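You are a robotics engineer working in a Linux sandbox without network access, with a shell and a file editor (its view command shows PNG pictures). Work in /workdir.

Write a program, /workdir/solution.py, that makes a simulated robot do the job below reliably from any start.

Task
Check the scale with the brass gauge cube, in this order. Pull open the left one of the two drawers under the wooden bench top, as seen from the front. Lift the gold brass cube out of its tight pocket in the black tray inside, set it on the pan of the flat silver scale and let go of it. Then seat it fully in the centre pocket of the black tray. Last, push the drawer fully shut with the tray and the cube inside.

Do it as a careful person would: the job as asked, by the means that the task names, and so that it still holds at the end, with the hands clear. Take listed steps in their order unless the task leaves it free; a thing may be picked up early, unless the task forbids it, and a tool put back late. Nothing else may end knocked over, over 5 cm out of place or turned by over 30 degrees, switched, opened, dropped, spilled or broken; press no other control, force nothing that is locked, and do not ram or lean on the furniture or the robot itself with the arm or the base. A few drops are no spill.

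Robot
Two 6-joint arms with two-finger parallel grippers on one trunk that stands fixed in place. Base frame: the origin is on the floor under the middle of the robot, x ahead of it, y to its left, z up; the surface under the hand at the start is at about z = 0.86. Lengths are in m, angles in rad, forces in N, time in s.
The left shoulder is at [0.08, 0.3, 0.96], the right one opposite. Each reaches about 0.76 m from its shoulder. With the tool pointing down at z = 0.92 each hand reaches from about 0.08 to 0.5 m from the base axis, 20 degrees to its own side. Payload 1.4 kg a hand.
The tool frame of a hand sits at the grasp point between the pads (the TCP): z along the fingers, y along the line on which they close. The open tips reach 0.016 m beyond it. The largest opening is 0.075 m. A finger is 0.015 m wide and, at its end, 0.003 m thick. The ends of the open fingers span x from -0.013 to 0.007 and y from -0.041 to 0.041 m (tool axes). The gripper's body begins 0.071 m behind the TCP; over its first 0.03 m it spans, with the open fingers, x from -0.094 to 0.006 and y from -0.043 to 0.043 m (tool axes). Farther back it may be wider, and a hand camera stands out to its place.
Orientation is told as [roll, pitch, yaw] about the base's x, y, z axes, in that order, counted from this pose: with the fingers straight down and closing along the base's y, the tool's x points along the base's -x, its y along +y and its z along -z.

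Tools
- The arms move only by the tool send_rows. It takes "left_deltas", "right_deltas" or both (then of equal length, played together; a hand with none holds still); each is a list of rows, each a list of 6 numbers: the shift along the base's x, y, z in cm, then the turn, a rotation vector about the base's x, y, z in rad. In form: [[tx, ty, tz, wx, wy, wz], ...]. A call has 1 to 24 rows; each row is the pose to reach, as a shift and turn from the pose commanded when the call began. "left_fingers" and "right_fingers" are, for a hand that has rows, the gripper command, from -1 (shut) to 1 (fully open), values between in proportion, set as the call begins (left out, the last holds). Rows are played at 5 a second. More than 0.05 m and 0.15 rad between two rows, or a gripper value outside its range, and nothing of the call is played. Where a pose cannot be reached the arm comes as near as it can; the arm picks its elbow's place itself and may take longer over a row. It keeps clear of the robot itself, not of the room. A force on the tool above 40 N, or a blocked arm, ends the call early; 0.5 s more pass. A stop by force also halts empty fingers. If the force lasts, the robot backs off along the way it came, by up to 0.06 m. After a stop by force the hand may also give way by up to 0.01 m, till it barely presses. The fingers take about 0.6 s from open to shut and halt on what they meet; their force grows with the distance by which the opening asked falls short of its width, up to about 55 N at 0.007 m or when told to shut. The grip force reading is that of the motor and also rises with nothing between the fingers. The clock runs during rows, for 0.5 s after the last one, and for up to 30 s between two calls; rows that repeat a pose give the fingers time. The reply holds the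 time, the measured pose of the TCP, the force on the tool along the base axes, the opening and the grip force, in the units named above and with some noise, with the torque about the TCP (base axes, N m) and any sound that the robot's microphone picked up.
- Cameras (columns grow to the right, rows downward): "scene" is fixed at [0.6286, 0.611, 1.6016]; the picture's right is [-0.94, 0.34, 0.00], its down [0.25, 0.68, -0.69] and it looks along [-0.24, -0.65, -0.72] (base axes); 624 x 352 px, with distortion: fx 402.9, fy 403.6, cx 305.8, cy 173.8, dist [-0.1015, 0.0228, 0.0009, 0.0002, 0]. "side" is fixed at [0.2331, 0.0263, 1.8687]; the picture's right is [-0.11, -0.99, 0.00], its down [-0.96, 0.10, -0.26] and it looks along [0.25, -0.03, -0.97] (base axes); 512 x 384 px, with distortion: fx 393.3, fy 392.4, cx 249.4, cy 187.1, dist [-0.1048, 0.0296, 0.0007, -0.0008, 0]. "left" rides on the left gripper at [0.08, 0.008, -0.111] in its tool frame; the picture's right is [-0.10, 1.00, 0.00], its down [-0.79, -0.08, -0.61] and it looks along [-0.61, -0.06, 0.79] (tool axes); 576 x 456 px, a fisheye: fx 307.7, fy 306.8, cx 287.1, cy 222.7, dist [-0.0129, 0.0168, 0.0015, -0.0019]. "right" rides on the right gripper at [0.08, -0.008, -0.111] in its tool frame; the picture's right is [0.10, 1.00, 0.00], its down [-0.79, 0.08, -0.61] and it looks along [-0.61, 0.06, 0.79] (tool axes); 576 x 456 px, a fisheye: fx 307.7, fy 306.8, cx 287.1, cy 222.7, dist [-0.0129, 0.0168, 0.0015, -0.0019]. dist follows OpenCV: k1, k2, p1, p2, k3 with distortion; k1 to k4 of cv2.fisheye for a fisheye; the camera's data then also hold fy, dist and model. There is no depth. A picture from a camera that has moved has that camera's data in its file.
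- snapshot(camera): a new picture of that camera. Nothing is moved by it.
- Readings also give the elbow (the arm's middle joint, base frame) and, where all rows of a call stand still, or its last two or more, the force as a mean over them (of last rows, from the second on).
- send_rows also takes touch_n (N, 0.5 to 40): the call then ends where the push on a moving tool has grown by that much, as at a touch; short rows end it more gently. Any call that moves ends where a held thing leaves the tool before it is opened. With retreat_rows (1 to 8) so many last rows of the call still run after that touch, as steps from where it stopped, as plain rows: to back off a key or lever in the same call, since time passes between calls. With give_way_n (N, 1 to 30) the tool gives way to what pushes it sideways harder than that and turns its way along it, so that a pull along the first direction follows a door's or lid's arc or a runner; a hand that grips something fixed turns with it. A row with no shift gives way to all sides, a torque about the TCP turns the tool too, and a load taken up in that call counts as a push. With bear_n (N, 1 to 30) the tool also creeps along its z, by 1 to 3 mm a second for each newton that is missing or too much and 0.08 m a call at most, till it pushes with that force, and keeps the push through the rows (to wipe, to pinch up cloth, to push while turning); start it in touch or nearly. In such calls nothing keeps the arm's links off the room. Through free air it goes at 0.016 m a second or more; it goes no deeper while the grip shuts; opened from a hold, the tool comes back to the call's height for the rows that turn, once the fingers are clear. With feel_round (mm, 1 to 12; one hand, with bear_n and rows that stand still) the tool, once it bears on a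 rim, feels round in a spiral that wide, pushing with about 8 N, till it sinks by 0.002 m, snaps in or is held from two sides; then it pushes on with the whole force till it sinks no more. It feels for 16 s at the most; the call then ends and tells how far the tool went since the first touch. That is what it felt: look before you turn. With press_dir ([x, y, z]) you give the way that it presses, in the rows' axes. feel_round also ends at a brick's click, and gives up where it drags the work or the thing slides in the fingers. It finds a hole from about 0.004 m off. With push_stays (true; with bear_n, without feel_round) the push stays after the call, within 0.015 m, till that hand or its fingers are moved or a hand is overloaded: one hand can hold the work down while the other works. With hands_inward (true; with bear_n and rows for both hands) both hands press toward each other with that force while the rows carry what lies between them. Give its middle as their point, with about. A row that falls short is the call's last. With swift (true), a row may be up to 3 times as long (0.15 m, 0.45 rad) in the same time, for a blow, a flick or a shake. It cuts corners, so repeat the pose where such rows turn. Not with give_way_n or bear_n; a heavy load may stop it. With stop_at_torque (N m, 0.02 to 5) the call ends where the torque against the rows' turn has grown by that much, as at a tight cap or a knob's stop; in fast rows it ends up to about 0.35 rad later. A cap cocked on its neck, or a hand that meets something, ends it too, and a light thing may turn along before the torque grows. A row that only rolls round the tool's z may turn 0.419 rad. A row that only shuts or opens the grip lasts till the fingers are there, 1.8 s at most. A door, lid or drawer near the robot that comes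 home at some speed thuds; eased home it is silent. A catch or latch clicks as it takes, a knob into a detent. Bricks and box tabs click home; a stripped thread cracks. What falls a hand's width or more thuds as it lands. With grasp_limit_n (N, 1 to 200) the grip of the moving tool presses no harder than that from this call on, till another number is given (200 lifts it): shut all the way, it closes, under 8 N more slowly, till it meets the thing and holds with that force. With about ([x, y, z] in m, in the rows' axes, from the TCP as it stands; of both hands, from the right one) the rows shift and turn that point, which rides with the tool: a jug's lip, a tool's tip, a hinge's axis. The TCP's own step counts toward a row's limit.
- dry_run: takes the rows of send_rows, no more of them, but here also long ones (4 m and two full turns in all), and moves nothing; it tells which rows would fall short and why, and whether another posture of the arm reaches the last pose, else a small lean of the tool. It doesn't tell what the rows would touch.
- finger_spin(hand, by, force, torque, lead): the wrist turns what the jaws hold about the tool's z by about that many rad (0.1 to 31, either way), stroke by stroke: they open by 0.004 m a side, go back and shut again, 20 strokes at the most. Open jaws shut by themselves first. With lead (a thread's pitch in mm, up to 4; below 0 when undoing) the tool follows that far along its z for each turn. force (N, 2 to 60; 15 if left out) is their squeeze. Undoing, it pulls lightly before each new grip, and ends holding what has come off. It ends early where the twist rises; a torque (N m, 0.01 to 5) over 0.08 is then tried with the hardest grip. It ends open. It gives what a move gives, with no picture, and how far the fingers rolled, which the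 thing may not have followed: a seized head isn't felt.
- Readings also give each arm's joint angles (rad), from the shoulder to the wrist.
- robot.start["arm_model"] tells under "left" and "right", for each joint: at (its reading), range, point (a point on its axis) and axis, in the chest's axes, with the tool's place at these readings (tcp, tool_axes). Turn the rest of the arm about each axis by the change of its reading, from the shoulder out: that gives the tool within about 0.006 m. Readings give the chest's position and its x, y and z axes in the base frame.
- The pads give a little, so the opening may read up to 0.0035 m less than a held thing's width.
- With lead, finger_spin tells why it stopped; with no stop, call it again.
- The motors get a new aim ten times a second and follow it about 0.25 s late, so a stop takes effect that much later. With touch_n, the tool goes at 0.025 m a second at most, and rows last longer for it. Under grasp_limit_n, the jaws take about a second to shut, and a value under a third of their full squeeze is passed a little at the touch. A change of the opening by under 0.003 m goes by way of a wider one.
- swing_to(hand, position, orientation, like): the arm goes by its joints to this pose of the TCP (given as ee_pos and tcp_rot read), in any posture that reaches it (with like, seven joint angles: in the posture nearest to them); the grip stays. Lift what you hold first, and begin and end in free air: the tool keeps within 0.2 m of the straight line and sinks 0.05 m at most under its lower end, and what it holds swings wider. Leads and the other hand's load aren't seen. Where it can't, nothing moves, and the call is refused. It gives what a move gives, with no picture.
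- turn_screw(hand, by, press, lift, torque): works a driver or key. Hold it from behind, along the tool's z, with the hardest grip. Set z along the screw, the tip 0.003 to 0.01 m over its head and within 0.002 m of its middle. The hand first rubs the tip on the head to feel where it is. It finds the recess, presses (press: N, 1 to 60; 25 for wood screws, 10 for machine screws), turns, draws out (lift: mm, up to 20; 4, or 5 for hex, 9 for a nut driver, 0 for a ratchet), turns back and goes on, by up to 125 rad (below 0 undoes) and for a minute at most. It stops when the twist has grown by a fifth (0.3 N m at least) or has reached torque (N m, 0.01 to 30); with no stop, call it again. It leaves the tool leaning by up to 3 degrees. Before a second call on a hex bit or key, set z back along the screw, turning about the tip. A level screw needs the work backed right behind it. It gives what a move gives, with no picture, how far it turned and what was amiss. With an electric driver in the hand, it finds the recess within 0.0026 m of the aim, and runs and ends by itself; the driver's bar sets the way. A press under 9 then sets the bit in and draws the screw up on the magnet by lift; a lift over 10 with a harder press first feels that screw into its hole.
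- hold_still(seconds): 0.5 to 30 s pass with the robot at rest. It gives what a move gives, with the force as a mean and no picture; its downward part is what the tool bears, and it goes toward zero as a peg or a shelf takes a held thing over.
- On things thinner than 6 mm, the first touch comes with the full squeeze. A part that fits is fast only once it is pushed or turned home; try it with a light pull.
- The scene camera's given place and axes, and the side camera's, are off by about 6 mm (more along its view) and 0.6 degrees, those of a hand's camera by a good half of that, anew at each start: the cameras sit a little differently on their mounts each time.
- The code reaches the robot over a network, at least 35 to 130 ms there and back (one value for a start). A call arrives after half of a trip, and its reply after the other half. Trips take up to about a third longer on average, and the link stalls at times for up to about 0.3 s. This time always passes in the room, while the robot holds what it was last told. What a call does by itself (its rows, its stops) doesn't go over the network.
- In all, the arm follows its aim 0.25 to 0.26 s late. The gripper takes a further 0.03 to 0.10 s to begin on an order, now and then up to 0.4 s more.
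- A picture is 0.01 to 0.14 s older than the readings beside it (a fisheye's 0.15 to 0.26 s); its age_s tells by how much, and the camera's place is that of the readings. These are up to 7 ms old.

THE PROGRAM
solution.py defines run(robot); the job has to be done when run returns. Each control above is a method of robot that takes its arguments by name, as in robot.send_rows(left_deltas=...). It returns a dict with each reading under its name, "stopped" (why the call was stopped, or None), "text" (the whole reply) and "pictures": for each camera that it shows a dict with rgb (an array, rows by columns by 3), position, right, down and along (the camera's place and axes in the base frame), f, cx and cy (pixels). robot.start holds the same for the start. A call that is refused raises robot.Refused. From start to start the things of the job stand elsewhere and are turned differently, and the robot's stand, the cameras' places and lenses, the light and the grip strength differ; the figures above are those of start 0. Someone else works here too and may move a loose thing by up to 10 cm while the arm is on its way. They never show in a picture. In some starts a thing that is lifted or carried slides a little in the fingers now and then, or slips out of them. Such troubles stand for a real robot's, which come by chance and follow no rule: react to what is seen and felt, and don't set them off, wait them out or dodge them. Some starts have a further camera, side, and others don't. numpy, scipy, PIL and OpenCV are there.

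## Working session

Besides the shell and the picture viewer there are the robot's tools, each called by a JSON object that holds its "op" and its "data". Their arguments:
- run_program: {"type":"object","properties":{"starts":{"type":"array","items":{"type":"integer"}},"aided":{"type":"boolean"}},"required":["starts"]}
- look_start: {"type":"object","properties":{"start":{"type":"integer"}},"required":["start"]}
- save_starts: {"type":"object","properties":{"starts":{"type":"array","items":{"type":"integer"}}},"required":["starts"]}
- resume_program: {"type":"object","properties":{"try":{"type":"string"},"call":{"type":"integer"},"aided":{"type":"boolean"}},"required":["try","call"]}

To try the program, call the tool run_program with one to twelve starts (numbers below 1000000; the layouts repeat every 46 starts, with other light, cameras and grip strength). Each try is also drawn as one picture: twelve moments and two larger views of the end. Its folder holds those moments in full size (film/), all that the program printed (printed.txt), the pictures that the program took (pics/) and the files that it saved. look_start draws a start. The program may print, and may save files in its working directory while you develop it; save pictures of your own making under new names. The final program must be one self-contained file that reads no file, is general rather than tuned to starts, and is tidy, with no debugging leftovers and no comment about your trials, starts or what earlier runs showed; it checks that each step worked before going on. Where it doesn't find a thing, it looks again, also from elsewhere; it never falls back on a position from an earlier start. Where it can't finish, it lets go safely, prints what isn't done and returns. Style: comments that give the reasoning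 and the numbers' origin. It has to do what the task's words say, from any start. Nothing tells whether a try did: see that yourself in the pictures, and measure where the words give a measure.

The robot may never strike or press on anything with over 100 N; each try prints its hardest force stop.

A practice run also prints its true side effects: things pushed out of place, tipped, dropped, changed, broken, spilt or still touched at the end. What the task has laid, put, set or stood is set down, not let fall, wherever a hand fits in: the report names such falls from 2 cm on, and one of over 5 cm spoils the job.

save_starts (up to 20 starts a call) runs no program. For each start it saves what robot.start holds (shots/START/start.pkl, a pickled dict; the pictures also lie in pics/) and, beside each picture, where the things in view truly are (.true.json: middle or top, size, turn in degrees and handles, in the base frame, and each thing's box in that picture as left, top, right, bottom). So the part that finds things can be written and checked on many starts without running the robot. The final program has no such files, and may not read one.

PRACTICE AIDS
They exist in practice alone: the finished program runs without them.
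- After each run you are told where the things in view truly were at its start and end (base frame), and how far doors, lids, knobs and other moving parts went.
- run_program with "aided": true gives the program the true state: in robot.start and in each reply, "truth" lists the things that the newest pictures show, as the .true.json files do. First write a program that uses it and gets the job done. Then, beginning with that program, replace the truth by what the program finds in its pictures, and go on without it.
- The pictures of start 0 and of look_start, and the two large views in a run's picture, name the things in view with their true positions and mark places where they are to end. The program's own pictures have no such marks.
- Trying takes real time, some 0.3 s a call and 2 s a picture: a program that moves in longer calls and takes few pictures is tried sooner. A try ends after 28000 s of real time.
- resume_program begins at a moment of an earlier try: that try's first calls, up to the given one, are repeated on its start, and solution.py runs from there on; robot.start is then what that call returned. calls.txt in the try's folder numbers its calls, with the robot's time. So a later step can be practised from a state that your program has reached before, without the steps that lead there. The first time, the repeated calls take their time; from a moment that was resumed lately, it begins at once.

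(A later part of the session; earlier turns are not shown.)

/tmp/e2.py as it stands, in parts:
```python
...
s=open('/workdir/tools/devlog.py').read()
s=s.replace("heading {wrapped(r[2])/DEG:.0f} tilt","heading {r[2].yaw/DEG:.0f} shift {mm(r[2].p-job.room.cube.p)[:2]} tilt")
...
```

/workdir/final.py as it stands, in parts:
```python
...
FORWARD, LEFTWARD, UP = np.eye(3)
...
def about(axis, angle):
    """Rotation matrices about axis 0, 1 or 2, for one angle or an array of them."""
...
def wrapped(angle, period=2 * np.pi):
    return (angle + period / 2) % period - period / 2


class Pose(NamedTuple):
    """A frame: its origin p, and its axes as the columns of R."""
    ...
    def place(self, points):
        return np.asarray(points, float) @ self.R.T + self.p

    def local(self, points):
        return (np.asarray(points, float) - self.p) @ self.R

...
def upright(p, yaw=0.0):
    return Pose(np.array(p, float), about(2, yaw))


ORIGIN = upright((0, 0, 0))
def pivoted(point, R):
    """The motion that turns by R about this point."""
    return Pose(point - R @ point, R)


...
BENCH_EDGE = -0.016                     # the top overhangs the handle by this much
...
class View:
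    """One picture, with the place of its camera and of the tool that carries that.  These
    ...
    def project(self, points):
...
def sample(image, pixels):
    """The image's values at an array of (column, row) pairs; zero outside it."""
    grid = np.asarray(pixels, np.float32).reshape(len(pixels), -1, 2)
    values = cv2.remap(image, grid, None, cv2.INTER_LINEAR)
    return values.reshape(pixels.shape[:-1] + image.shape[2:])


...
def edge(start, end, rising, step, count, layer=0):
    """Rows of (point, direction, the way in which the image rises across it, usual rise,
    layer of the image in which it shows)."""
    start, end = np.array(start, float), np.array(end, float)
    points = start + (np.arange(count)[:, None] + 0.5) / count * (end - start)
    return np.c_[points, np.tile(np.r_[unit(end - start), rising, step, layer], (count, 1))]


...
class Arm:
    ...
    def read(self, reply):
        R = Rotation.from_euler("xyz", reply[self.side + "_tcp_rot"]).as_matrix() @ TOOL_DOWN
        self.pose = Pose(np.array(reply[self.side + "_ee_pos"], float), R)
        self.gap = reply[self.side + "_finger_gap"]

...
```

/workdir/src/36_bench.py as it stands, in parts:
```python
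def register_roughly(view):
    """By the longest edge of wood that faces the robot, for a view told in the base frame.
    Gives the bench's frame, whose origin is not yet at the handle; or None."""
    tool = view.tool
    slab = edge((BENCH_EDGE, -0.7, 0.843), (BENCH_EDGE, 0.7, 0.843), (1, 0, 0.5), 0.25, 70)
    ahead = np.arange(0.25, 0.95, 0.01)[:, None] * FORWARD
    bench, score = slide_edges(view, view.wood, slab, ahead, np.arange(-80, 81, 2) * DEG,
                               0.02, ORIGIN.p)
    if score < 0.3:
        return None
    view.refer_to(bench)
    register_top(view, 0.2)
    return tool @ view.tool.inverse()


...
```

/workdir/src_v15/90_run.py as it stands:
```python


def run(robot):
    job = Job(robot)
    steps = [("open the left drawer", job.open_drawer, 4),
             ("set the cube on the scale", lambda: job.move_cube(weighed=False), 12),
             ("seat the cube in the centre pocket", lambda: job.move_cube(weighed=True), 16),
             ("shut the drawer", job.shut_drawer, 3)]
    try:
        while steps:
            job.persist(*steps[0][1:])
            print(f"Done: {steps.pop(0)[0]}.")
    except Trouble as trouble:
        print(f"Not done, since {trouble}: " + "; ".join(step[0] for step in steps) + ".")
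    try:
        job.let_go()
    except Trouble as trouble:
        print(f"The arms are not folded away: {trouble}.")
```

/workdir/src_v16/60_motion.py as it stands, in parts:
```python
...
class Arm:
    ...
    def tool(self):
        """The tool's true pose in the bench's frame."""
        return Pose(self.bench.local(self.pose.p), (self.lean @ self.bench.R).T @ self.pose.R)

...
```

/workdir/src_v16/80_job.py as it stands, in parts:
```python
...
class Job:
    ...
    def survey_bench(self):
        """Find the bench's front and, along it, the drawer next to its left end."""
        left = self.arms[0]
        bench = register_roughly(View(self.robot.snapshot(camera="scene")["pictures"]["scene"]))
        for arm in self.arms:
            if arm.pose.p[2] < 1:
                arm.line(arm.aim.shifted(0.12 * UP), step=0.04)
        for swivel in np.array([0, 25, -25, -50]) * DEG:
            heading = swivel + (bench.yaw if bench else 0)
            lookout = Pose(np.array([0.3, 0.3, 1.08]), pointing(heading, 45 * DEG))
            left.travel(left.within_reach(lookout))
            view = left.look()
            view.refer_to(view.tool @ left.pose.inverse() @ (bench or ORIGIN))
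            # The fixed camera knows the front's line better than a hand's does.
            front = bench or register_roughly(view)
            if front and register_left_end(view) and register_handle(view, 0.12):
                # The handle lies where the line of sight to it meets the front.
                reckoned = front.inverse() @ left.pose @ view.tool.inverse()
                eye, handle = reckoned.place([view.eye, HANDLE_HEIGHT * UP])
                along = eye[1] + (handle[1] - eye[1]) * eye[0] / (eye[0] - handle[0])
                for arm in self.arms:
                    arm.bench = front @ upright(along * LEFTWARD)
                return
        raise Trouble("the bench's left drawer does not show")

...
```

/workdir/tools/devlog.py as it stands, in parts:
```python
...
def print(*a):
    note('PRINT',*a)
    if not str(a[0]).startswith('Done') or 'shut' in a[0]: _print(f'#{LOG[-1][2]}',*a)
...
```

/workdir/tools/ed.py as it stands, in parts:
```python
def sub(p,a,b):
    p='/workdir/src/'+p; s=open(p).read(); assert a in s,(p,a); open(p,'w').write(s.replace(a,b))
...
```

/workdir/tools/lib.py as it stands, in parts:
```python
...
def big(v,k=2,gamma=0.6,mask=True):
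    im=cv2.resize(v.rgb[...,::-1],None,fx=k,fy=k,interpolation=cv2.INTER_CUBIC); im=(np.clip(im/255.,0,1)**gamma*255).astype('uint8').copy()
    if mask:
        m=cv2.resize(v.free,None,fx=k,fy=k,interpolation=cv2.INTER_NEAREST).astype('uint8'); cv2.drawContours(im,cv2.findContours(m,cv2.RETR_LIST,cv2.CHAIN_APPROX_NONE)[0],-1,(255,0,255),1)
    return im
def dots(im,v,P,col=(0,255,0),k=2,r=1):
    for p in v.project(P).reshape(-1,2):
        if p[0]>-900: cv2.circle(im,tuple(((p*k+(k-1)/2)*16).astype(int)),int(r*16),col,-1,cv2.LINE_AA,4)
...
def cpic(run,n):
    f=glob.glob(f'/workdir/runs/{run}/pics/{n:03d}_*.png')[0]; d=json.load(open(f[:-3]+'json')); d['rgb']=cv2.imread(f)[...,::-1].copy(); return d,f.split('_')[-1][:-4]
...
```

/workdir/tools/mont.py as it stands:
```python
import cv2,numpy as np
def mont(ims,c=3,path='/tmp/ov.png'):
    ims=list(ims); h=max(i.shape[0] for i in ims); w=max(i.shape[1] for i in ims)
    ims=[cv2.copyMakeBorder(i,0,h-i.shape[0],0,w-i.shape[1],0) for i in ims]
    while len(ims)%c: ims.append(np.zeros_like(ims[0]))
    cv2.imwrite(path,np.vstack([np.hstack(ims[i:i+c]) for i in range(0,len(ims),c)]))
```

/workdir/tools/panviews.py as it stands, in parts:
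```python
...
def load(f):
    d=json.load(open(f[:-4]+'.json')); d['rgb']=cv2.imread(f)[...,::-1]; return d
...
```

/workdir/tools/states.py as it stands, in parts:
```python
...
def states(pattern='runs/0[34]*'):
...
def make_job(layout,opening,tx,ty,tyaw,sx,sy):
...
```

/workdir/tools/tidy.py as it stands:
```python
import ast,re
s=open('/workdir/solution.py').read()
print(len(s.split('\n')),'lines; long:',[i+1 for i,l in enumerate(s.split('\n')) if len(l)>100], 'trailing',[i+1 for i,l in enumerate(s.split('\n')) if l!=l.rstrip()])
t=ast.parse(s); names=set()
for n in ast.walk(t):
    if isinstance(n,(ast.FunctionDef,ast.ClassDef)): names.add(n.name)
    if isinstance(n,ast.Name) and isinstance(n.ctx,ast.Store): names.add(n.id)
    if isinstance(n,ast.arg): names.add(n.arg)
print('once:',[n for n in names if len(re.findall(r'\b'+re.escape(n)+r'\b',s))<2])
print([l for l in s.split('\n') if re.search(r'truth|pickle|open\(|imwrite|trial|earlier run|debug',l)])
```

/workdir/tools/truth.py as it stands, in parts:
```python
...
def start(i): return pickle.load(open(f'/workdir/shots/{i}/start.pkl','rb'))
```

```bash
cd /workdir && cat src/30_vision.py && grep -n "def register_top" -A25 src/35_finding.py
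```

```text
# ---------------------------------------------------------------------------
# Pictures
# ---------------------------------------------------------------------------

# The corners of one finger in the tool's frame, with y counted from its pad.
FINGER = np.array([[0.007, 0, 0.016], [-0.013, 0, 0.016], [0.007, 0.003, 0.016],
                   [-0.013, 0.003, 0.016], [0.007, 0.022, -0.045], [-0.032, 0, -0.014],
                   [0.007, 0, -0.058], [0.007, 0.022, -0.058], [-0.09, 0, -0.038],
                   [-0.09, 0.022, -0.038]])


class View:
    """One picture, with the place of its camera and of the tool that carries that.  These
    start out as the robot reckons them; for a fixed camera the base stands for the tool."""

    def __init__(self, picture, tool=ORIGIN, gap=None):
        self.tool = tool
        self.eye = np.array(picture["position"], float)
        self.axes = np.array([picture[name] for name in ("right", "down", "along")], float)
        self.focal = np.array([picture["f"], picture.get("fy", picture["f"])])
        self.middle = np.array([picture["cx"], picture["cy"]])
        self.dist = np.r_[picture.get("dist", []), np.zeros(5)][:5]
        self.fisheye = picture.get("model") == "fisheye"
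        rgb = cv2.GaussianBlur(picture["rgb"].astype(np.float32), (0, 0), 0.6)
        self.free = np.pad(np.ones((rgb.shape[0] - 6, rgb.shape[1] - 6), np.float32), 3)
        if self.fisheye:  # the lens leaves the picture's corners black
            rows, columns = np.indices(self.free.shape)
            self.free[np.hypot(columns - self.middle[0], rows - self.middle[1]) > 315] = 0
        # Over a quarter of any picture is grey (gripper, drawer, floor): that shows its cast.
        red, _, blue = rgb[self.free > 0].T + 1
        cast = np.sqrt(np.percentile(red / blue, 25))
        self.rgb = rgb * np.float32([1 / cast, 1, cast])
        red, green, blue = np.moveaxis(self.rgb, -1, 0)
        # Shadows scale a picture, so edges are weighed by ratios: the log of the
        # brightness, and the share of red over blue (0 for grey, 0.2 for wood).
        self.light = np.log((red + green + blue) / 3 + 8)
        self.warmth = (red - blue) / (red + blue + 16)
        self.wood = np.log(np.maximum(red - blue, 0) + 25)
        self.whole = self.free.copy()
        if gap is not None:
            for side in (1, -1):
                self.hide(tool.place((FINGER + [0, gap / 2, 0]) * [1, side, 1]))
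            self.hide(tool.place(corners((-0.094, -0.06, -0.11), (0.007, 0.06, -0.055))))

    def refer_to(self, frame):
        """From now on, tell this view in another frame (which is given in the present one)."""
        self.eye, self.axes = frame.local(self.eye), self.axes @ frame.R
        self.tool = frame.inverse() @ self.tool

    def project(self, points):
        x, y, z = np.moveaxis((np.asarray(points, float) - self.eye) @ self.axes.T, -1, 0)
        k = self.dist
        if self.fisheye:
            radius = np.maximum(np.hypot(x, y), 1e-9)
            angle = np.arctan2(radius, z)
            s = angle * (1 + np.polyval([k[3], k[2], k[1], k[0], 0], angle ** 2)) / radius
            flat, ahead = np.stack([x * s, y * s], -1), angle < 1.7
        else:
            x, y = x / np.maximum(z, 1e-3), y / np.maximum(z, 1e-3)
            r2 = x * x + y * y
            s = 1 + np.polyval([k[4], k[1], k[0], 0], r2)
            flat = np.stack([x * s + 2 * k[2] * x * y + k[3] * (r2 + 2 * x * x),
                             y * s + 2 * k[3] * x * y + k[2] * (r2 + 2 * y * y)], -1)
            ahead = (z > 0.01) & (r2 < 2.5)
        return np.where(ahead[..., None], flat * self.focal + self.middle, -1000.0)

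    def ray(self, pixel):
        K = np.array([[self.focal[0], 0, self.middle[0]], [0, self.focal[1], self.middle[1]],
                      [0, 0, 1]])
        pixel = np.array(pixel, float).reshape(1, 1, 2)
        flat = (cv2.fisheye.undistortPoints(pixel, K, self.dist[:4]) if self.fisheye
                else cv2.undistortPoints(pixel, K, self.dist))
        return unit(np.r_[flat.ravel(), 1] @ self.axes)

    def covers(self, points):
        return sample(self.whole, self.project(np.atleast_2d(points))).min() > 0

    def hide(self, solid, rim=6):
        """Mark what lies behind a convex solid as unusable; the rim (px) allows for
        the camera's seat on its mount."""
        mix = np.linspace(0, 1, 6)[:, None, None, None]  # a fisheye bends the edges
        pixels = self.project(mix * solid + (1 - mix) * solid[:, None]).reshape(-1, 2)
        pixels = pixels[pixels[:, 0] > -1000].round().astype(np.int32)
        if len(pixels):
            hull = cv2.convexHull(pixels)
            cv2.fillConvexPoly(self.free, hull, 0)
            cv2.polylines(self.free, [hull], True, 0, 2 * rim + 1)


def sample(image, pixels):
    """The image's values at an array of (column, row) pairs; zero outside it."""
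    grid = np.asarray(pixels, np.float32).reshape(len(pixels), -1, 2)
    values = cv2.remap(image, grid, None, cv2.INTER_LINEAR)
    return values.reshape(pixels.shape[:-1] + image.shape[2:])


def find_rectangle(view, image, step, size, guess, span, yaws, cell=0.002):
    """Search the level plane through guess for a rectangle that is lower in image than its
    surroundings, by about step.  Gives its pose and the share of its outline that shows."""
    half = np.round(np.array(size) / 2 / cell).astype(int)
    strip, count = 4, int(span / cell)
    x, y = [np.arange(-n, n + 1) * cell for n in half + count + strip]
    grid = np.stack(np.broadcast_arrays(x[:, None], y, 0.0), -1)
    best = (guess, 0.0)
    for yaw in yaws:
        frame = upright(guess.p, guess.yaw + yaw)
        pixels = view.project(frame.place(grid))
        values, free = sample(image, pixels), sample(view.free, pixels)
        score = 0
        for axis, side in itertools.product((0, 1), (1, -1)):
            out, back = (np.roll(values, -s * side * strip // 2, axis) for s in (1, -1))
            rise = np.clip((out - back) / step, -0.5, 1)
            rise *= np.roll(free, strip // 2, axis) * np.roll(free, -strip // 2, axis)
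            length = 2 * half[1 - axis] + 1
            along = cv2.blur(rise, (length, 3) if axis == 0 else (3, length))
            score = score + np.roll(along, -side * half[axis], axis) / 4
        inner = tuple(slice(n + strip, -n - strip) for n in half)
        at = np.unravel_index(np.argmax(score[inner]), score[inner].shape)
        if score[inner][at] > best[1]:
            best = (Pose(frame.place(grid[inner][at]), frame.R), float(score[inner][at]))
    return best


def edge(start, end, rising, step, count, layer=0):
    """Rows of (point, direction, the way in which the image rises across it, usual rise,
    layer of the image in which it shows)."""
    start, end = np.array(start, float), np.array(end, float)
    points = start + (np.arange(count)[:, None] + 0.5) / count * (end - start)
    return np.c_[points, np.tile(np.r_[unit(end - start), rising, step, layer], (count, 1))]


def edge_profiles(view, image, usable, edges, pose, reach):
    """For each edge point in view: how clear an edge (0 to 1) lies at each half pixel across
    it, out to reach, and how many pixels it moves across by a shift and a turn of the model."""
    points, usual, layers = edges[:, :3], edges[:, 9:10], edges[:, 10].astype(int)
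    pixels = view.project(pose.place(points))
    nudged = view.project(pose.place(points[:, None] + 1e-4 * np.eye(3)))
    jacobian = (nudged - pixels[:, None]) / 1e-4
    along, rising = (np.einsum("nk,nkp->np", edges[:, k:k + 3], jacobian) for k in (3, 6))
    along = unit(along)
    across = unit(rising - along * np.sum(rising * along, -1, keepdims=True))
    line = pixels[:, None] + np.arange(-reach - 1, reach + 1.01, 0.5)[:, None] * across[:, None]
    profile = sample(image, line + along[:, None]) + sample(image, line - along[:, None])
    profile = np.atleast_3d(profile)[np.arange(len(edges)), :, layers]
    free = sample(usable, line) > 0.99
    rise = np.maximum(profile[:, 4:] - profile[:, :-4], 0) * free[:, 4:] * free[:, :-4] / 2
    seen, slopes = free[:, 2 * reach + 2], np.einsum("nkp,np->nk", jacobian, across)
    # The ratio keeps a harsh edge from outweighing faint ones, and leaves each peak in place.
    clear = np.float32(rise / (rise + usual / 2))
    return clear[seen], np.c_[slopes, np.cross(points, slopes)][seen]


def fit_edges(view, image, edges_from, guess, shift, lean, reach, usable=None):
    """Move a model from guess until its edges lie on the picture's.  shift and lean say how
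    far off the guess may be, per axis of the model, and reach how far that is in pixels.
    A swarm of poses is scattered ever less widely over ever less blurred edges, and the best
    are kept.  Gives the pose and its support, the share of its edge points that show."""
    spread = np.r_[np.broadcast_to(shift, 3), np.broadcast_to(lean, 3)]
    random, swarm = np.random.default_rng(0), np.zeros((40, 6))
    for blur in np.geomspace(reach / 4, 0.15, 18):
        change = swarm[0]
        pose = guess @ Pose(change[:3], turn(change[3:]))
        clear, slopes = edge_profiles(view, image, view.free if usable is None else usable,
                                      edges_from(pose.local(view.eye)), pose, reach)
        if len(clear) < 15:
            return guess, 0.0
        width = 2 * int(blur) + 1
        table = cv2.blur(cv2.dilate(clear, np.ones((1, width))), (width, 1))
        stiffness = slopes.T @ slopes / len(slopes) / blur ** 2 + np.diag(spread ** -2.0)
        steps = random.multivariate_normal(np.zeros(6), np.linalg.inv(stiffness), (20, 40))
        swarm = (swarm + steps * np.linspace(0, 1.5, 20)[:, None, None]).reshape(-1, 6)
        columns = 2 * ((swarm - change) @ slopes.T + reach)
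        cells = np.stack(np.broadcast_arrays(columns, np.arange(len(clear))), -1)
        scores = sample(table, cells).mean(1)
        swarm = swarm[np.argsort(0.002 * np.sum((swarm / spread) ** 2, 1) - scores)[:40]]
    change = swarm.mean(0)
    return guess @ Pose(change[:3], turn(change[3:])), float(np.mean(clear[:, 2 * reach] > 0.4))


def slide_edges(view, image, edges, shifts, yaws=(0.0,), width=0.002, pivot=None):
    """Try a model at each shift, and at each yaw about pivot or the tool.  Gives the pose at which
    its edges show best, and how well, from 0 to 1; edges mostly out of view count for less."""
    best = (ORIGIN, 0.0)
    for yaw in yaws:
        frame = pivoted(view.tool.p if pivot is None else pivot, about(2, yaw))
        points = edges[:, :3] + shifts[:, None]
        high, low = (view.project(frame.place(points + sign * width * edges[:, 6:9]))
                     for sign in (1, -1))
        seen = sample(view.free, high) * sample(view.free, low)
        rise = np.tanh((sample(image, high) - sample(image, low)) / edges[:, 9])
        scores = np.sum(rise * seen, 1) / np.maximum(seen.sum(1), len(edges) / 3)
        if scores.max() > best[1]:
            best = (frame @ upright(shifts[np.argmax(scores)]), float(scores.max()))
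    return best


SIDES = [(np.array([x, y, 0.0]), np.array([-y, x, 0.0]))
         for x, y in ((1, 0), (0, 1), (-1, 0), (0, -1))]  # (outward, along) of a square


def tray_outline(eye):
    """The dark tray against the lighter floor.  Its sides and its pockets' walls are darker
    still, where they face the eye; from above, the pockets' other rims show as faint lines."""
    edges, half, pixel = [], TRAY_SIDE / 2, np.linalg.norm(eye) / 300  # the focal length is 307 px
    for out, along in SIDES:
        def add(middle, reach, *rest):
            edges.append(edge(middle - along * reach, middle + along * reach, *rest))

        add(out * half, half, -out if eye @ out > half else out, 0.15, 20)
        if eye @ out > half:
            add(out * half - TRAY_THICKNESS * UP, half, out, 0.15, 20)
        for row, column in itertools.product((-1, 0, 1), repeat=2):
            rim = POCKET_PITCH * np.array([row, column, 0]) - out * POCKET_SIDE / 2
            if POCKET_DEPTH * unit(eye - rim) @ out > pixel:
                add(rim - POCKET_DEPTH * UP, 0.45 * POCKET_SIDE, out, 0.15, 4)
                add(rim, 0.45 * POCKET_SIDE, -out, 0.15, 4)
            elif unit(eye)[2] > 0.6:
                for rising in (out, -out):
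                    add(rim + pixel * rising, 0.45 * POCKET_SIDE, rising, 0.04, 2)
    return np.vstack(edges)


def scale_outline(eye):
    """The grey plate against the wood, without its rounded corners."""
    edges, half = [], np.r_[np.array(SCALE_SIZE) / 2, 0]
    for out, along in SIDES:
        middle = out * half - UP * SCALE_PLATE * (eye @ out > abs(out @ half))
        reach = along * (abs(along @ half) - 0.02)
        edges.append(edge(middle - reach, middle + reach, out, 0.05, 24))
    return np.vstack(edges)


def gold_patches(view):
    """Middles and areas (px) of the patches that have the colour of brass: both red and
    green far above blue.  On this measure wood stays under 0.22 and brass is over 0.35."""
    red, green, blue = np.moveaxis(view.rgb, -1, 0)
    gold = (np.minimum(red, 1.1 * green) - blue) / (red + blue + 16) * (red > 0.97 * green)
    _, labels, stats, _ = cv2.connectedComponentsWithStats((gold > 0.27).astype(np.uint8))
    patches = []
    for label in np.flatnonzero(stats[1:, cv2.CC_STAT_AREA] >= 12) + 1:
        # A glint bleaches part of a face, so take the patch's convex hull.
        hull = cv2.convexHull(cv2.findNonZero((labels == label).astype(np.uint8)))
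        moments = cv2.moments(hull)
        if moments["m00"] > 0:
            patches.append((np.array([moments["m10"], moments["m01"]]) / moments["m00"],
                            moments["m00"] + cv2.arcLength(hull, True) / 2))
    return patches


def fit_cube(view, guess, shift, lean):
    """Fit the cube's outline, and the creases between its faces, to the picture."""
    red, green, blue = np.moveaxis(view.rgb, -1, 0)
    radius = np.linalg.norm(view.project(guess.p + CUBE * view.axes[0]) - view.project(guess.p))
    angles = np.linspace(0, 2 * np.pi, 60)
    ring = view.project(guess.p) + 1.1 * radius * np.c_[np.cos(angles), np.sin(angles)]
    # Linear in the colours, so that blur does not shift its edges, and at most zero on the
    # background.  A face that mirrors a lamp turns white, and counts by its brightness.
    warmth = max(np.percentile(sample(view.warmth, ring), 85), 0.1)
    gold = np.maximum(red - blue - warmth * (red + blue),
                      0.6 * (green - 1.6 * np.percentile(sample(green, ring), 80)))
    normals = np.vstack([np.eye(3), -np.eye(3)])
    top = np.argmax(normals @ guess.R[2])

    def cube_edges(eye):
        facing = np.sum(unit(eye - normals * CUBE / 2) * normals, 1)
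        edges = []
        for a, b in itertools.permutations(range(6), 2):
            along, out = np.cross(normals[a], normals[b]), normals[a] + normals[b]
            if facing[a] < 0 or not along.any():
                continue
            axis, half = out * (CUBE / 2 - CUBE_ROUNDING - CUBE_DARK_RIM), along * CUBE * 0.42
            if facing[b] < 0:
                sideways = unit(np.cross(eye - axis, along))
                middle = axis + CUBE_ROUNDING * sideways * np.sign(sideways @ out)
                edges.append(edge(middle - half, middle + half, -out, 12, 8))
            elif a == top and min(facing[a], facing[b]) > 0.2:
                # The lamps glint along the top's rounded edges, above the duller sides.
                middle = out * (CUBE / 2 - CUBE_DARK_RIM)
                edges.append(edge(middle - half, middle + half, normals[a] - normals[b], 30, 8, 1))
        return np.vstack(edges)

    return fit_edges(view, np.dstack([gold, green]), cube_edges, guess, shift, lean,
                     int(0.4 * radius) + 3, view.whole)
103:def register_top(view, least):
104-    """By the front edge of the wooden top, if at least this share of it shows."""
105-    height = SLAB_BOTTOM if view.eye[0] < BENCH_EDGE else BENCH_TOP
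106-    slab = edge((BENCH_EDGE, -0.4, height), (BENCH_EDGE, 0.4, height), (1, 0, 1), 0.08, 80)
107-    pose, score = slide_edges(view, view.warmth, slab, SHIFTS * FORWARD,
108-                              np.arange(-5, 5.1, 0.5) * DEG)
109-    if score > least:
110-        view.refer_to(pose)
111-
112-
113-def register_walls(view, opening):
114-    """By the open drawer's side walls: their inner faces are darker than tops and floor."""
115-    front, walls = PANEL_BACK - opening + 0.03, []
116-    for side in (1, -1):
117-        y = side * DRAWER_HALF_WIDTH
118-        walls += [edge((front, y, WALL_TOP), (-0.04, y, WALL_TOP), (0, side, 0), 0.1, 30),
119-                  edge((front, y, DRAWER_FLOOR), (-0.04, y, DRAWER_FLOOR), (0, -side, 0), 0.1, 30)]
120-    pose, score = slide_edges(view, view.light, np.vstack(walls), SHIFTS * LEFTWARD)
121-    if score > 0.4:
122-        view.refer_to(pose)
```

```bash
cd /workdir && sed -n 295,370p src/80_job.py; cat src/90_run.py; ls runs | tail -30; ls shots | wc -l
```

```text
        room = self.room
        for opening in room.opening * np.linspace(1, 0.5, 6):
            # Reckon with the drawer standing 0.015 m further out than is thought.
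            (cost, way), arm = min(((plan_push(arm, opening + 0.015), arm) for arm in self.arms),
                                   key=lambda x: x[0][0] + 0.3 * x[1].parked)
            if cost < 12:
                break
        else:
            raise Trouble("the drawer's front is out of reach")
        if opening < room.opening:
            self.slide_drawer(opening - 0.02)
        arm.other.park()
        inward = arm.bench.R[:, 0]
        arm.travel(arm.reading(way[0]), 0.0)
        if not arm.line(arm.reading(way[1]), step=0.01):
            room.slide_to(min(room.opening + 0.03, DRAWER_TRAVEL))
            raise Trouble("the hand was stopped as it came down in front of the drawer")
        arm.clicks = 0
        try:
            # The last 0.03 m go by force, so that the drawer comes home without being rammed.
            way[-1] = way[-1].shifted(-0.03 * FORWARD)
            if arm.line(*map(arm.reading, way[2:]), step=0.008):
                for _ in range(3):
                    if not arm.clicks:
                        arm.press(inward, 8)
            if not arm.clicks:
                raise Trouble("the drawer's catch was not heard to take")
            arm.press(inward, 3)  # the catch takes a few millimetres before the end
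        finally:
            room.slide_to(0.0 if arm.clicks else max(PANEL_FRONT - arm.tool.place(TIP)[0], 0))
            arm.line(arm.pose.shifted(-(0.1 if arm.clicks else 0.02) * inward))
        return True

    # ----- The cube -----

    def shunning(self, arm, sites):
        """A cost, by [site, face, tilt], for headings at which this arm has just failed."""
        return sum(5 * (abs(wrapped(sites.headings[..., None] - heading)) < 30 * DEG)
                   for failed, heading in self.missed if failed is arm)

    def best_grip(self, weighed):
        """(cost, arm, the cube's pose as aimed at, tilt) of the grip that suits what is to follow.
        That pose has its x along the heading."""
        room, cube = self.room, self.room.cube
        # In the tray the jaws may close off the cube's middle, to keep off a neighbour.
        # Elsewhere they may close somewhat askew: they square the cube up.
        if distance(room.tray.pose.local(cube.p), TRAY) < 0:
            changes = [ORIGIN] + [upright(0.008 * out) for out, _ in SIDES]
        else:
            changes = [upright((0, 0, 0), skew) for skew in np.arange(-24, 25, 8) * DEG]
        here = Sites(room, [cube @ change for change in changes])
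        amiss = np.array([[[(change.yaw / (5 * DEG)) ** 2 + (change.p @ out / 0.004) ** 2
                            + (change.p @ along / 0.001) ** 2] for out, along in SIDES]
                          for change in changes])
        costs = (here.taking(destinations(room, weighed)) + amiss
                 + crowding(room.tray.pose, cube, *here.tools))
        for index, arm in enumerate(self.arms):
            costs[index] += 0.3 * arm.parked + self.shunning(arm, here)
        index, site, face, tilt = cheapest(costs)
        return (costs.min(), self.arms[index],
                upright(here.cubes[site].p, here.headings[site, face]), TILTS[tilt])

    def make_room(self, weighed):
        """Move the drawer if the work is much easier at another opening."""
        room = self.room
        now, costs = room.opening, {}
        # The arms disagree by a centimetre; the hopeful one at worst ends with a light touch.
        widest = max(widest_opening(arm.bench) for arm in self.arms) + 0.008
        for opening in np.maximum([now, widest, now - 0.05, now - 0.1], LEAST_OPENING):
            room.slide_to(opening)
            costs[opening] = self.best_grip(weighed)[0] + 5 * (opening != now)
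        room.slide_to(now)
        best = min(costs, key=costs.get)
        if abs(best - now) > 0.012:
            self.slide_drawer(best)
            room.cube, room.tray.lost = None, True


def run(robot):
    job = Job(robot)
    # With each step, its tries: the cube may need four legs each way, and a setback uses one too.
    steps = [("open the left drawer", job.open_drawer, 5),
             ("set the cube on the scale", lambda: job.move_cube(weighed=False), 20),
             ("seat the cube in the centre pocket", lambda: job.move_cube(weighed=True), 20),
             ("shut the drawer", job.shut_drawer, 3)]
    try:
        while steps:
            job.persist(*steps[0][1:])
            print(f"Done: {steps.pop(0)[0]}.")
    except Trouble as trouble:
        print(f"Not done, since {trouble}: " + "; ".join(step[0] for step in steps) + ".")
    try:
        job.let_go()
    except Trouble as trouble:
        print(f"The arms are not folded away: {trouble}.")
062_start1106
062_start1107
062_start1108
062_start1109
062_start1110
062_start1111
063_start1112
063_start1113
063_start1114
063_start1115
063_start1116
063_start1117
063_start1118
063_start1119
063_start1120
063_start1121
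063_start1122
063_start1123
064_start1120
064_start1124
064_start1125
064_start1126
064_start1127
064_start1128
064_start1129
064_start1130
064_start1131
064_start1132
064_start1133
064_start1134
80
```

```bash
cd /workdir && cat > /tmp/t_r.py <<'EOF'
exec(open('/workdir/tools/states.py').read())
import time
items=[]
Bs={}
def trueB(l):
    if l not in Bs: Bs[l]=make_job(l,0.4,-200,0,0,130,-190).arms[0].bench
    return Bs[l]
for d in sorted(glob.glob('/workdir/shots/*')):
    n=int(os.path.basename(d)); s=pickle.load(open(d+'/start.pkl','rb'))
    tr=json.load(open(glob.glob(d+'/pics/*scene.true.json')[0])); tr=tr if isinstance(tr,list) else tr.get('things',tr)
    dd=[x for x in tr if x['name']=='left inspection bench drawer']
    items.append((f'shot{n}',s['pictures']['scene'],trueB(n%46)))
for d in sorted(glob.glob('/workdir/runs/0[4-6]*')):
    n=int(d.split('start')[-1].split('_')[0])
    if n<1000: continue
    fs=sorted(glob.glob(d+'/pics/*scene.png'))
    if not fs: continue
    if any(i[0].endswith(f'start{n}') for i in items): continue
    items.append((os.path.basename(d),cpic(os.path.basename(d),int(os.path.basename(fs[0])[:3]))[0],trueB(n%46)))
print(len(items))
pickle.dump([(a,b,(c.p,c.R)) for a,b,c in items],open('/tmp/scenes.pkl','wb'))
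EOF
python3 /tmp/t_r.py
cat > /tmp/t_r2.py <<'EOF'
exec(open('/workdir/tools/states.py').read())
items=pickle.load(open('/tmp/scenes.pkl','rb'))
yaws=np.arange(-80,81,2)*DEG; ahead=np.arange(0.25,0.95,0.01)
out=[]
for name,pic,(p,R) in items:
    B=Pose(p,R); v=View(pic)
    slab = edge((BENCH_EDGE, -0.7, 0.843), (BENCH_EDGE, 0.7, 0.843), (1, 0, 0.5), 0.25, 70)
    D=[];S=[]
    for yaw in yaws:
        frame=pivoted(ORIGIN.p,about(2,yaw)); points=slab[:,:3]+(ahead[:,None]*FORWARD)[:,None]
        high,low=(v.project(frame.place(points+sg*0.02*slab[:,6:9])) for sg in (1,-1))
        S.append(sample(v.free,high)*sample(v.free,low)); D.append(sample(v.wood,high)-sample(v.wood,low))
    out.append((name,np.float16(D),np.float16(S),B.yaw,-B.local([0,0,0])[0]))
pickle.dump(out,open('/tmp/scenes2.pkl','wb'))
EOF
time python3 /tmp/t_r2.py
cat > /tmp/t_r3.py <<'EOF'
import pickle,numpy as np
DEG=np.pi/180
out=pickle.load(open('/tmp/scenes2.pkl','rb'))
yaws=np.arange(-80,81,2)*DEG; ahead=np.arange(0.25,0.95,0.01)
for step in (0.25,0.5,0.8,1.2):
  for den in (1/3,0.5,0.7,1):
    rows=[]
    for name,D,S,yaw,d in out:
        D=np.float32(D);S=np.float32(S)
        sc=(np.tanh(D/step)*S).sum(-1)/np.maximum(S.sum(-1),70*den)
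        near=(abs(yaws-yaw)<8*DEG)[:,None]&(abs(ahead-d)<0.06)[None]
        i,j=np.unravel_index(np.argmax(np.where(near,sc,-9)),sc.shape)
        rows.append((sc[near].max(),sc[~near].max(),(yaws[i]-yaw)/DEG,ahead[j]-d,S[i,j].sum()))
    r=np.array(rows); m=r[:,0]-r[:,1]
    print(step,round(den,2),'true min %.2f  margin min %.3f (%s) 5%% %.3f  wrong %d | yaw err %.1f..%.1f  d err %.3f..%.3f seen min %d'%(r[:,0].min(),m.min(),out[np.argmin(m)][0],np.percentile(m,5),(m<0).sum(),r[:,2].min(),r[:,2].max(),r[:,3].min(),r[:,3].max(),r[:,4].min()))
EOF
python3 /tmp/t_r3.py
```

```text
140
0.25 0.33 true min 0.52  margin min -0.028 (064_start1129) 5% 0.079  wrong 1 | yaw err -4.0..7.0  d err -0.056..0.035 seen min 47
0.25 0.5 true min 0.52  margin min 0.011 (shot26) 5% 0.083  wrong 0 | yaw err -4.0..7.0  d err -0.056..0.035 seen min 47
0.25 0.7 true min 0.52  margin min 0.011 (shot26) 5% 0.083  wrong 0 | yaw err -4.0..7.0  d err -0.056..0.035 seen min 48
0.25 1 true min 0.52  margin min 0.011 (shot26) 5% 0.084  wrong 0 | yaw err -4.0..7.0  d err -0.056..0.035 seen min 48
0.5 0.33 true min 0.45  margin min -0.034 (064_start1125) 5% 0.057  wrong 2 | yaw err -6.0..7.0  d err -0.056..0.035 seen min 47
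0.5 0.5 true min 0.45  margin min -0.034 (064_start1125) 5% 0.057  wrong 2 | yaw err -6.0..7.0  d err -0.056..0.035 seen min 47
0.5 0.7 true min 0.45  margin min -0.034 (064_start1125) 5% 0.059  wrong 2 | yaw err -6.0..7.0  d err -0.056..0.035 seen min 47
0.5 1 true min 0.45  margin min 0.016 (064_start1125) 5% 0.076  wrong 0 | yaw err -4.0..7.0  d err -0.056..0.035 seen min 47
0.8 0.33 true min 0.40  margin min -0.042 (064_start1125) 5% 0.043  wrong 2 | yaw err -6.0..7.0  d err -0.056..0.035 seen min 45
0.8 0.5 true min 0.40  margin min -0.042 (064_start1125) 5% 0.043  wrong 2 | yaw err -6.0..7.0  d err -0.056..0.035 seen min 45
0.8 0.7 true min 0.40  margin min -0.042 (064_start1125) 5% 0.045  wrong 2 | yaw err -6.0..7.0  d err -0.056..0.035 seen min 47
0.8 1 true min 0.40  margin min 0.004 (064_start1125) 5% 0.047  wrong 0 | yaw err -6.0..7.0  d err -0.056..0.035 seen min 47
1.2 0.33 true min 0.34  margin min -0.031 (064_start1125) 5% 0.035  wrong 3 | yaw err -6.0..7.0  d err -0.056..0.035 seen min 45
1.2 0.5 true min 0.34  margin min -0.031 (064_start1125) 5% 0.035  wrong 3 | yaw err -6.0..7.0  d err -0.056..0.035 seen min 45
1.2 0.7 true min 0.34  margin min -0.031 (064_start1125) 5% 0.038  wrong 3 | yaw err -6.0..7.0  d err -0.056..0.035 seen min 47
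1.2 1 true min 0.32  margin min -0.003 (064_start1133) 5% 0.041  wrong 1 | yaw err -6.0..7.0  d err -0.056..0.035 seen min 47
real	0m10.964s
user	0m10.714s
sys	0m0.416s
```

```bash
cd /workdir && cat > /tmp/t_r4.py <<'EOF'
exec(open('/workdir/tools/states.py').read())
items=pickle.load(open('/tmp/scenes.pkl','rb'))
rows=[]
for name,pic,(p,R) in items:
    B=Pose(p,R); b=register_roughly(View(pic))
    rows.append((name,wrapped(b.yaw-B.yaw)/DEG,b.local(B.p)[0],B.yaw/DEG))
rows.sort(key=lambda r:-abs(r[1])-abs(r[2])*100)
for r in rows[:14]: print('%s yaw err %.1f  x err %.3f  true yaw %.0f'%r)
print('true yaws',sorted(set(round(r[3]) for r in rows)))
print('dist',sorted(set(round(-Pose(*i[2]).local([0,0,0])[0],2) for i in items)))
slab = edge((BENCH_EDGE, -0.7, 0.843), (BENCH_EDGE, 0.7, 0.843), (1, 0, 0.5), 0.25, 70)
ims=[]
for nm in [r[0] for r in rows[:4]]+['shot26','064_start1125']:
    name,pic,(p,R)=[i for i in items if i[0]==nm][0]
    B=Pose(p,R); b=register_roughly(View(pic)); v=View(pic)
    B0=B@upright(B.local([0,0,0])*LEFTWARD)
    im=big(v,1,0.8); dots(im,v,b.place(slab[:,:3]),(0,0,255),1,1.5); dots(im,v,B0.place(slab[:,:3]),(0,255,0),1,1.5)
    im=cv2.resize(im,(624,352)); cv2.putText(im,nm,(4,20),0,.7,(0,255,255),2); ims.append(im)
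cv2.imwrite('/tmp/ov.png',np.vstack([np.hstack(ims[i:i+2]) for i in (0,2,4)]))
EOF
python3 /tmp/t_r4.py; grep -n "BENCH" src/20_world.py
```

```text
064_start1129 yaw err 121.0  x err -0.636  true yaw -45
064_start1127 yaw err 2.0  x err 0.029  true yaw -45
shot1 yaw err 1.5  x err 0.017  true yaw -0
063_start1112 yaw err 1.0  x err 0.020  true yaw -0
064_start1132 yaw err 1.0  x err 0.020  true yaw -0
057_start1078 yaw err -0.5  x err 0.024  true yaw -45
shot56 yaw err 0.5  x err 0.023  true yaw -0
057_start1080 yaw err 1.0  x err 0.016  true yaw -0
057_start1088 yaw err -1.0  x err -0.016  true yaw -45
shot19 yaw err 1.0  x err 0.016  true yaw -0
shot36 yaw err 1.0  x err -0.016  true yaw -45
063_start1116 yaw err 1.0  x err -0.016  true yaw -45
shot2033 yaw err 0.5  x err 0.020  true yaw -45
shot40 yaw err 1.5  x err 0.009  true yaw -0
true yaws [-45, 0]
dist [np.float64(0.48), np.float64(0.53), np.float64(0.58), np.float64(0.63), np.float64(0.68)]
8:BENCH_TOP, SLAB_BOTTOM = 0.86, 0.825
9:BENCH_EDGE = -0.016                     # the top overhangs the handle by this much
10:BENCH_LEFT_END = 0.446
```

View /tmp/ov.png

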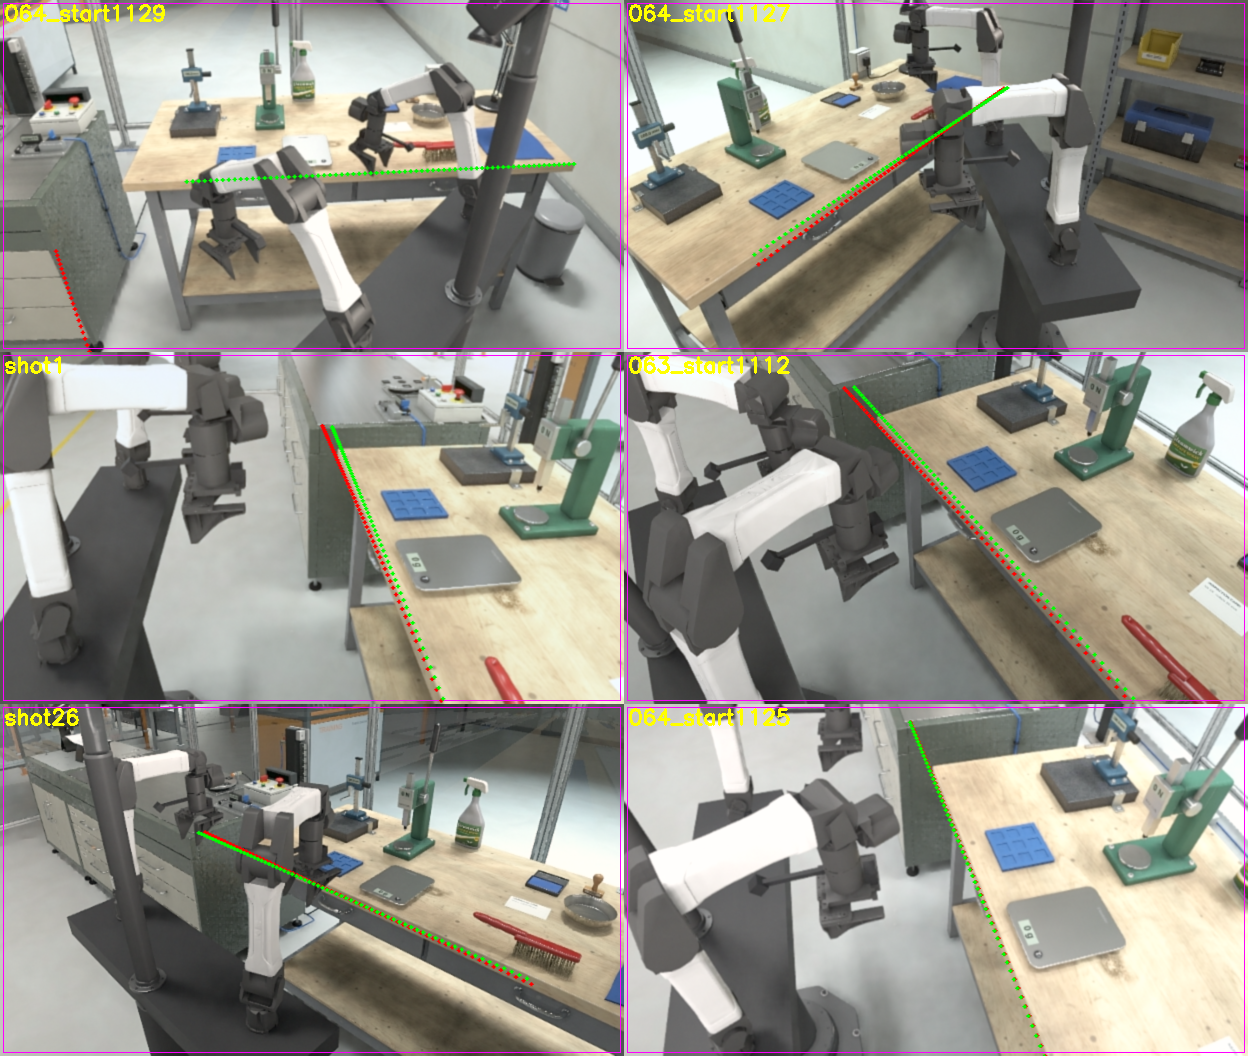

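```bash
cd /workdir && cat > /tmp/t_r3.py <<'EOF'
import pickle,numpy as np
DEG=np.pi/180
out=pickle.load(open('/tmp/scenes2.pkl','rb'))
yaws=np.arange(-80,81,2)*DEG; ahead=np.arange(0.25,0.95,0.01)
for step,den in ((0.25,1/3),(0.25,1),(0.12,1)):
    rows=[]
    for name,D,S,yaw,d in out:
        D=np.float32(D);S=np.float32(S)
        sc=(np.tanh(D/step)*S).sum(-1)/np.maximum(S.sum(-1),70*den)
        near=(abs(yaws-yaw)<10*DEG)[:,None]&(abs(ahead-d)<0.08)[None]
        i,j=np.unravel_index(np.argmax(np.where(~near,sc,-9)),sc.shape)
        a,b=np.unravel_index(np.argmax(np.where(near,sc,-9)),sc.shape)
        rows.append((sc[near].max()-sc[i,j],name,sc[near].max(),(yaws[a]-yaw)/DEG,ahead[b]-d,(yaws[i]-yaw)/DEG,ahead[j]-d,S[i,j].sum()))
    rows.sort(); print(step,den)
    for r in rows[:10]: print('  margin %.3f %s true %.2f at (%.0f, %.2f) rival at (%.0f, %.2f) seen %d'%r)
EOF
python3 /tmp/t_r3.py
```

```text
0.25 0.3333333333333333
  margin -0.028 064_start1129 true 0.68 at (1, -0.05) rival at (121, 0.25) seen 19
  margin 0.031 061_start1068 true 0.74 at (-2, -0.03) rival at (-74, -0.17) seen 22
  margin 0.053 shot32 true 0.54 at (1, -0.03) rival at (53, -0.09) seen 54
  margin 0.083 064_start1134 true 0.67 at (1, -0.02) rival at (-9, 0.34) seen 70
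  margin 0.084 064_start1127 true 0.52 at (7, 0.02) rival at (79, 0.46) seen 30
  margin 0.084 064_start1133 true 0.71 at (-1, -0.01) rival at (-3, -0.17) seen 70
  margin 0.089 shot26 true 0.55 at (-4, -0.01) rival at (-18, 0.17) seen 70
  margin 0.109 064_start1125 true 0.68 at (0, 0.00) rival at (-10, -0.05) seen 51
  margin 0.110 062_start1104 true 0.85 at (1, 0.02) rival at (3, 0.29) seen 70
  margin 0.143 shot36 true 0.67 at (3, 0.02) rival at (47, -0.18) seen 55
0.25 1
  margin 0.083 064_start1134 true 0.67 at (1, -0.02) rival at (-9, 0.34) seen 70
  margin 0.084 064_start1133 true 0.71 at (-1, -0.01) rival at (-3, -0.17) seen 70
  margin 0.089 shot26 true 0.55 at (-4, -0.01) rival at (-18, 0.17) seen 70
  margin 0.096 064_start1127 true 0.52 at (7, 0.02) rival at (19, 0.03) seen 70
  margin 0.110 062_start1104 true 0.85 at (1, 0.02) rival at (3, 0.29) seen 70
  margin 0.113 shot32 true 0.54 at (1, -0.03) rival at (-1, -0.14) seen 70
  margin 0.138 064_start1125 true 0.56 at (0, 0.00) rival at (-10, -0.05) seen 51
  margin 0.149 shot19 true 0.62 at (-4, -0.06) rival at (-2, -0.09) seen 66
  margin 0.154 shot36 true 0.67 at (3, 0.02) rival at (9, 0.08) seen 70
  margin 0.162 shot49 true 0.60 at (2, 0.00) rival at (6, -0.15) seen 66
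0.12 1
  margin 0.029 064_start1134 true 0.70 at (1, -0.02) rival at (-9, 0.34) seen 70
  margin 0.050 shot26 true 0.59 at (-8, 0.03) rival at (-18, 0.17) seen 70
  margin 0.070 062_start1104 true 0.87 at (1, 0.02) rival at (5, 0.29) seen 70
  margin 0.082 064_start1133 true 0.75 at (5, 0.03) rival at (-3, -0.18) seen 70
  margin 0.091 064_start1127 true 0.57 at (7, 0.02) rival at (-3, -0.17) seen 70
  margin 0.092 shot32 true 0.62 at (-1, -0.02) rival at (-1, -0.14) seen 70
  margin 0.123 shot28 true 0.61 at (4, -0.05) rival at (2, -0.34) seen 70
  margin 0.127 shot36 true 0.70 at (3, 0.02) rival at (9, 0.08) seen 70
  margin 0.130 shot1 true 0.64 at (6, -0.03) rival at (-2, -0.19) seen 55
  margin 0.139 shot15 true 0.71 at (3, 0.02) rival at (-3, -0.21) seen 70
```

```bash
cd /workdir && cat > /tmp/e.py <<'EOF'
exec(open('/workdir/tools/ed.py').read())
sub('30_vision.py','''def slide_edges(view, image, edges, shifts, yaws=(0.0,), width=0.002, pivot=None):
    """Try a model at each shift, and at each yaw about pivot or the tool.  Gives the pose at which
    its edges show best, and how well, from 0 to 1; edges mostly out of view count for less."""''',
'''def slide_edges(view, image, edges, shifts, yaws=(0.0,), width=0.002, pivot=None, share=1 / 3):
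    """Try a model at each shift, and at each yaw about pivot or the tool.  Gives the pose at which
    its edges show best, and how well, from 0 to 1; for 1, this share of them must be in view."""''')
sub('30_vision.py','np.maximum(seen.sum(1), len(edges) / 3)','np.maximum(seen.sum(1), share * len(edges))')
sub('36_bench.py','0.02, ORIGIN.p)','0.02, ORIGIN.p, share=1)')
sub('80_job.py','''        bench = register_roughly(View(self.robot''','''        hint = register_roughly(View(self.robot''')
sub('80_job.py','''        for swivel in np.array([0, 25, -25, -50]) * DEG:
''','''        # Should the fixed camera have taken another edge for the front, the hand looks by itself.
        for bench, swivel in itertools.product((hint, None), np.array([0, -25, 25, -50]) * DEG):
''')
EOF
python3 /tmp/e.py; python3 /tmp/t_r4.py | head -8; sed -n '/def survey_bench/,/def sight_handle/p' src/80_job.py; grep -n "bench" src/40_arm.py src/50_room.py src/60_motion.py; cat build.sh
```

```text
064_start1127 yaw err 2.0  x err 0.029  true yaw -45
shot1 yaw err 1.5  x err 0.017  true yaw -0
063_start1112 yaw err 1.0  x err 0.020  true yaw -0
064_start1132 yaw err 1.0  x err 0.020  true yaw -0
057_start1078 yaw err -0.5  x err 0.024  true yaw -45
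shot56 yaw err 0.5  x err 0.023  true yaw -0
064_start1129 yaw err -0.5  x err 0.022  true yaw -45
057_start1080 yaw err 1.0  x err 0.016  true yaw -0
    def survey_bench(self):
        """Find the bench's front and, along it, the drawer next to its left end."""
        left = self.arms[0]
        hint = register_roughly(View(self.robot.snapshot(camera="scene")["pictures"]["scene"]))
        for arm in self.arms:
            if arm.pose.p[2] < 1:
                arm.line(arm.aim.shifted(0.12 * UP), step=0.04)
        # Should the fixed camera have taken another edge for the front, the hand looks by itself.
        for bench, swivel in itertools.product((hint, None), np.array([0, -25, 25, -50]) * DEG):
            heading = swivel + (bench.yaw if bench else 0)
            lookout = Pose(np.array([0.3, 0.3, 1.08]), pointing(heading, 45 * DEG))
            left.travel(left.within_reach(lookout))
            view = left.look()
            view.refer_to(view.tool @ left.pose.inverse() @ (bench or ORIGIN))
            # The fixed camera knows the front's line better than a hand's does.
            front = bench or register_roughly(view)
            if front and register_left_end(view) and register_handle(view, 0.12):
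                # The handle lies where the line of sight to it meets the front.
                reckoned = front.inverse() @ left.pose @ view.tool.inverse()
                eye, handle = reckoned.place([view.eye, HANDLE_HEIGHT * UP])
                along = eye[1] + (handle[1] - eye[1]) * eye[0] / (eye[0] - handle[0])
                for arm in self.arms:
                    arm.bench = front @ upright(along * LEFTWARD)
                return
        raise Trouble("the bench's left drawer does not show")

    def sight_handle(self, arm, span):
src/50_room.py:10:# The bench: its top, what is under it, the second drawer's handle, and the tall
src/50_room.py:39:def widest_opening(bench):
src/50_room.py:43:    free = bench.place(rim - out[:, None, None] * FORWARD)[..., 0].min(1) > BEAM_FRONT
src/50_room.py:67:    """What is known of the workplace.  Places of things are kept in the bench's frame."""
src/50_room.py:91:        on_bench = arm.bench.local(middles)
src/50_room.py:93:        in_drawer = on_bench + opening[..., None, None] * FORWARD
src/50_room.py:95:        found = [distance(middles, TRUNK) - 0.01, distance(on_bench, BENCH + self.clutter()),
src/50_room.py:100:                group.append(distance(stand.pose.local(on_bench), stand.boxes))
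src/60_motion.py:22:    in where this arm places the bench, and the second in its lean."""
src/60_motion.py:26:        self.bench = upright((2, 0, 0))  # out of reach, until it is found
src/60_motion.py:63:        """The tool's true pose in the bench's frame."""
src/60_motion.py:64:        return Pose(self.bench.local(self.pose.p), (self.lean @ self.bench.R).T @ self.pose.R)
src/60_motion.py:67:        """What the readings say when the tool has this pose in the bench's frame."""
src/60_motion.py:68:        return Pose(self.bench.place(tool.p), self.lean @ self.bench.R @ tool.R)
src/60_motion.py:71:        """Take the tool to have this pose in the bench's frame just now."""
src/60_motion.py:72:        self.bench = self.bench.shifted(self.pose.p - self.bench.place(tool.p))
src/60_motion.py:73:        self.lean = self.pose.R @ (self.bench.R @ tool.R).T
src/60_motion.py:76:        """A picture from the hand, told in the bench's frame."""
src/60_motion.py:213:                load = self.bench.local(P - SAG - CUBE / 2 * UP)  # it hangs below the fingertips
cd /workdir; cat src/[0-9][0-9]_*.py > final.py; if [ "$1" = final ]; then cp final.py solution.py; else cat final.py tools/devlog.py > solution.py; fi; python3 -c "import solution"
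```

```bash
cd /workdir && sh build.sh final && python3 tools/tidy.py; cat >> solution.py <<'EOF'


_true_rough = register_roughly
_kind = []


def register_roughly(view):
    found = _true_rough(view)
    if view.fisheye or found is None:
        print("hand rough", found and (found.p.round(3), round(found.yaw / DEG)))
        return found
    if not _kind:
        _kind.append(int(abs(view.focal[0]) * 10) % 3)
    print("false hint", _kind[0], "true", found.p.round(3), round(found.yaw / DEG))
    return [upright((0.2, 0.8, 0), 76 * DEG), found @ upright((-0.17, 0, 0), -3 * DEG),
            found @ upright((0.3, 0, 0), -9 * DEG)][_kind[0]]
EOF
python3 -c "import solution"
```

```text
1901 lines; long: [] trailing []
once: ['run', '__matmul__']
[]
```

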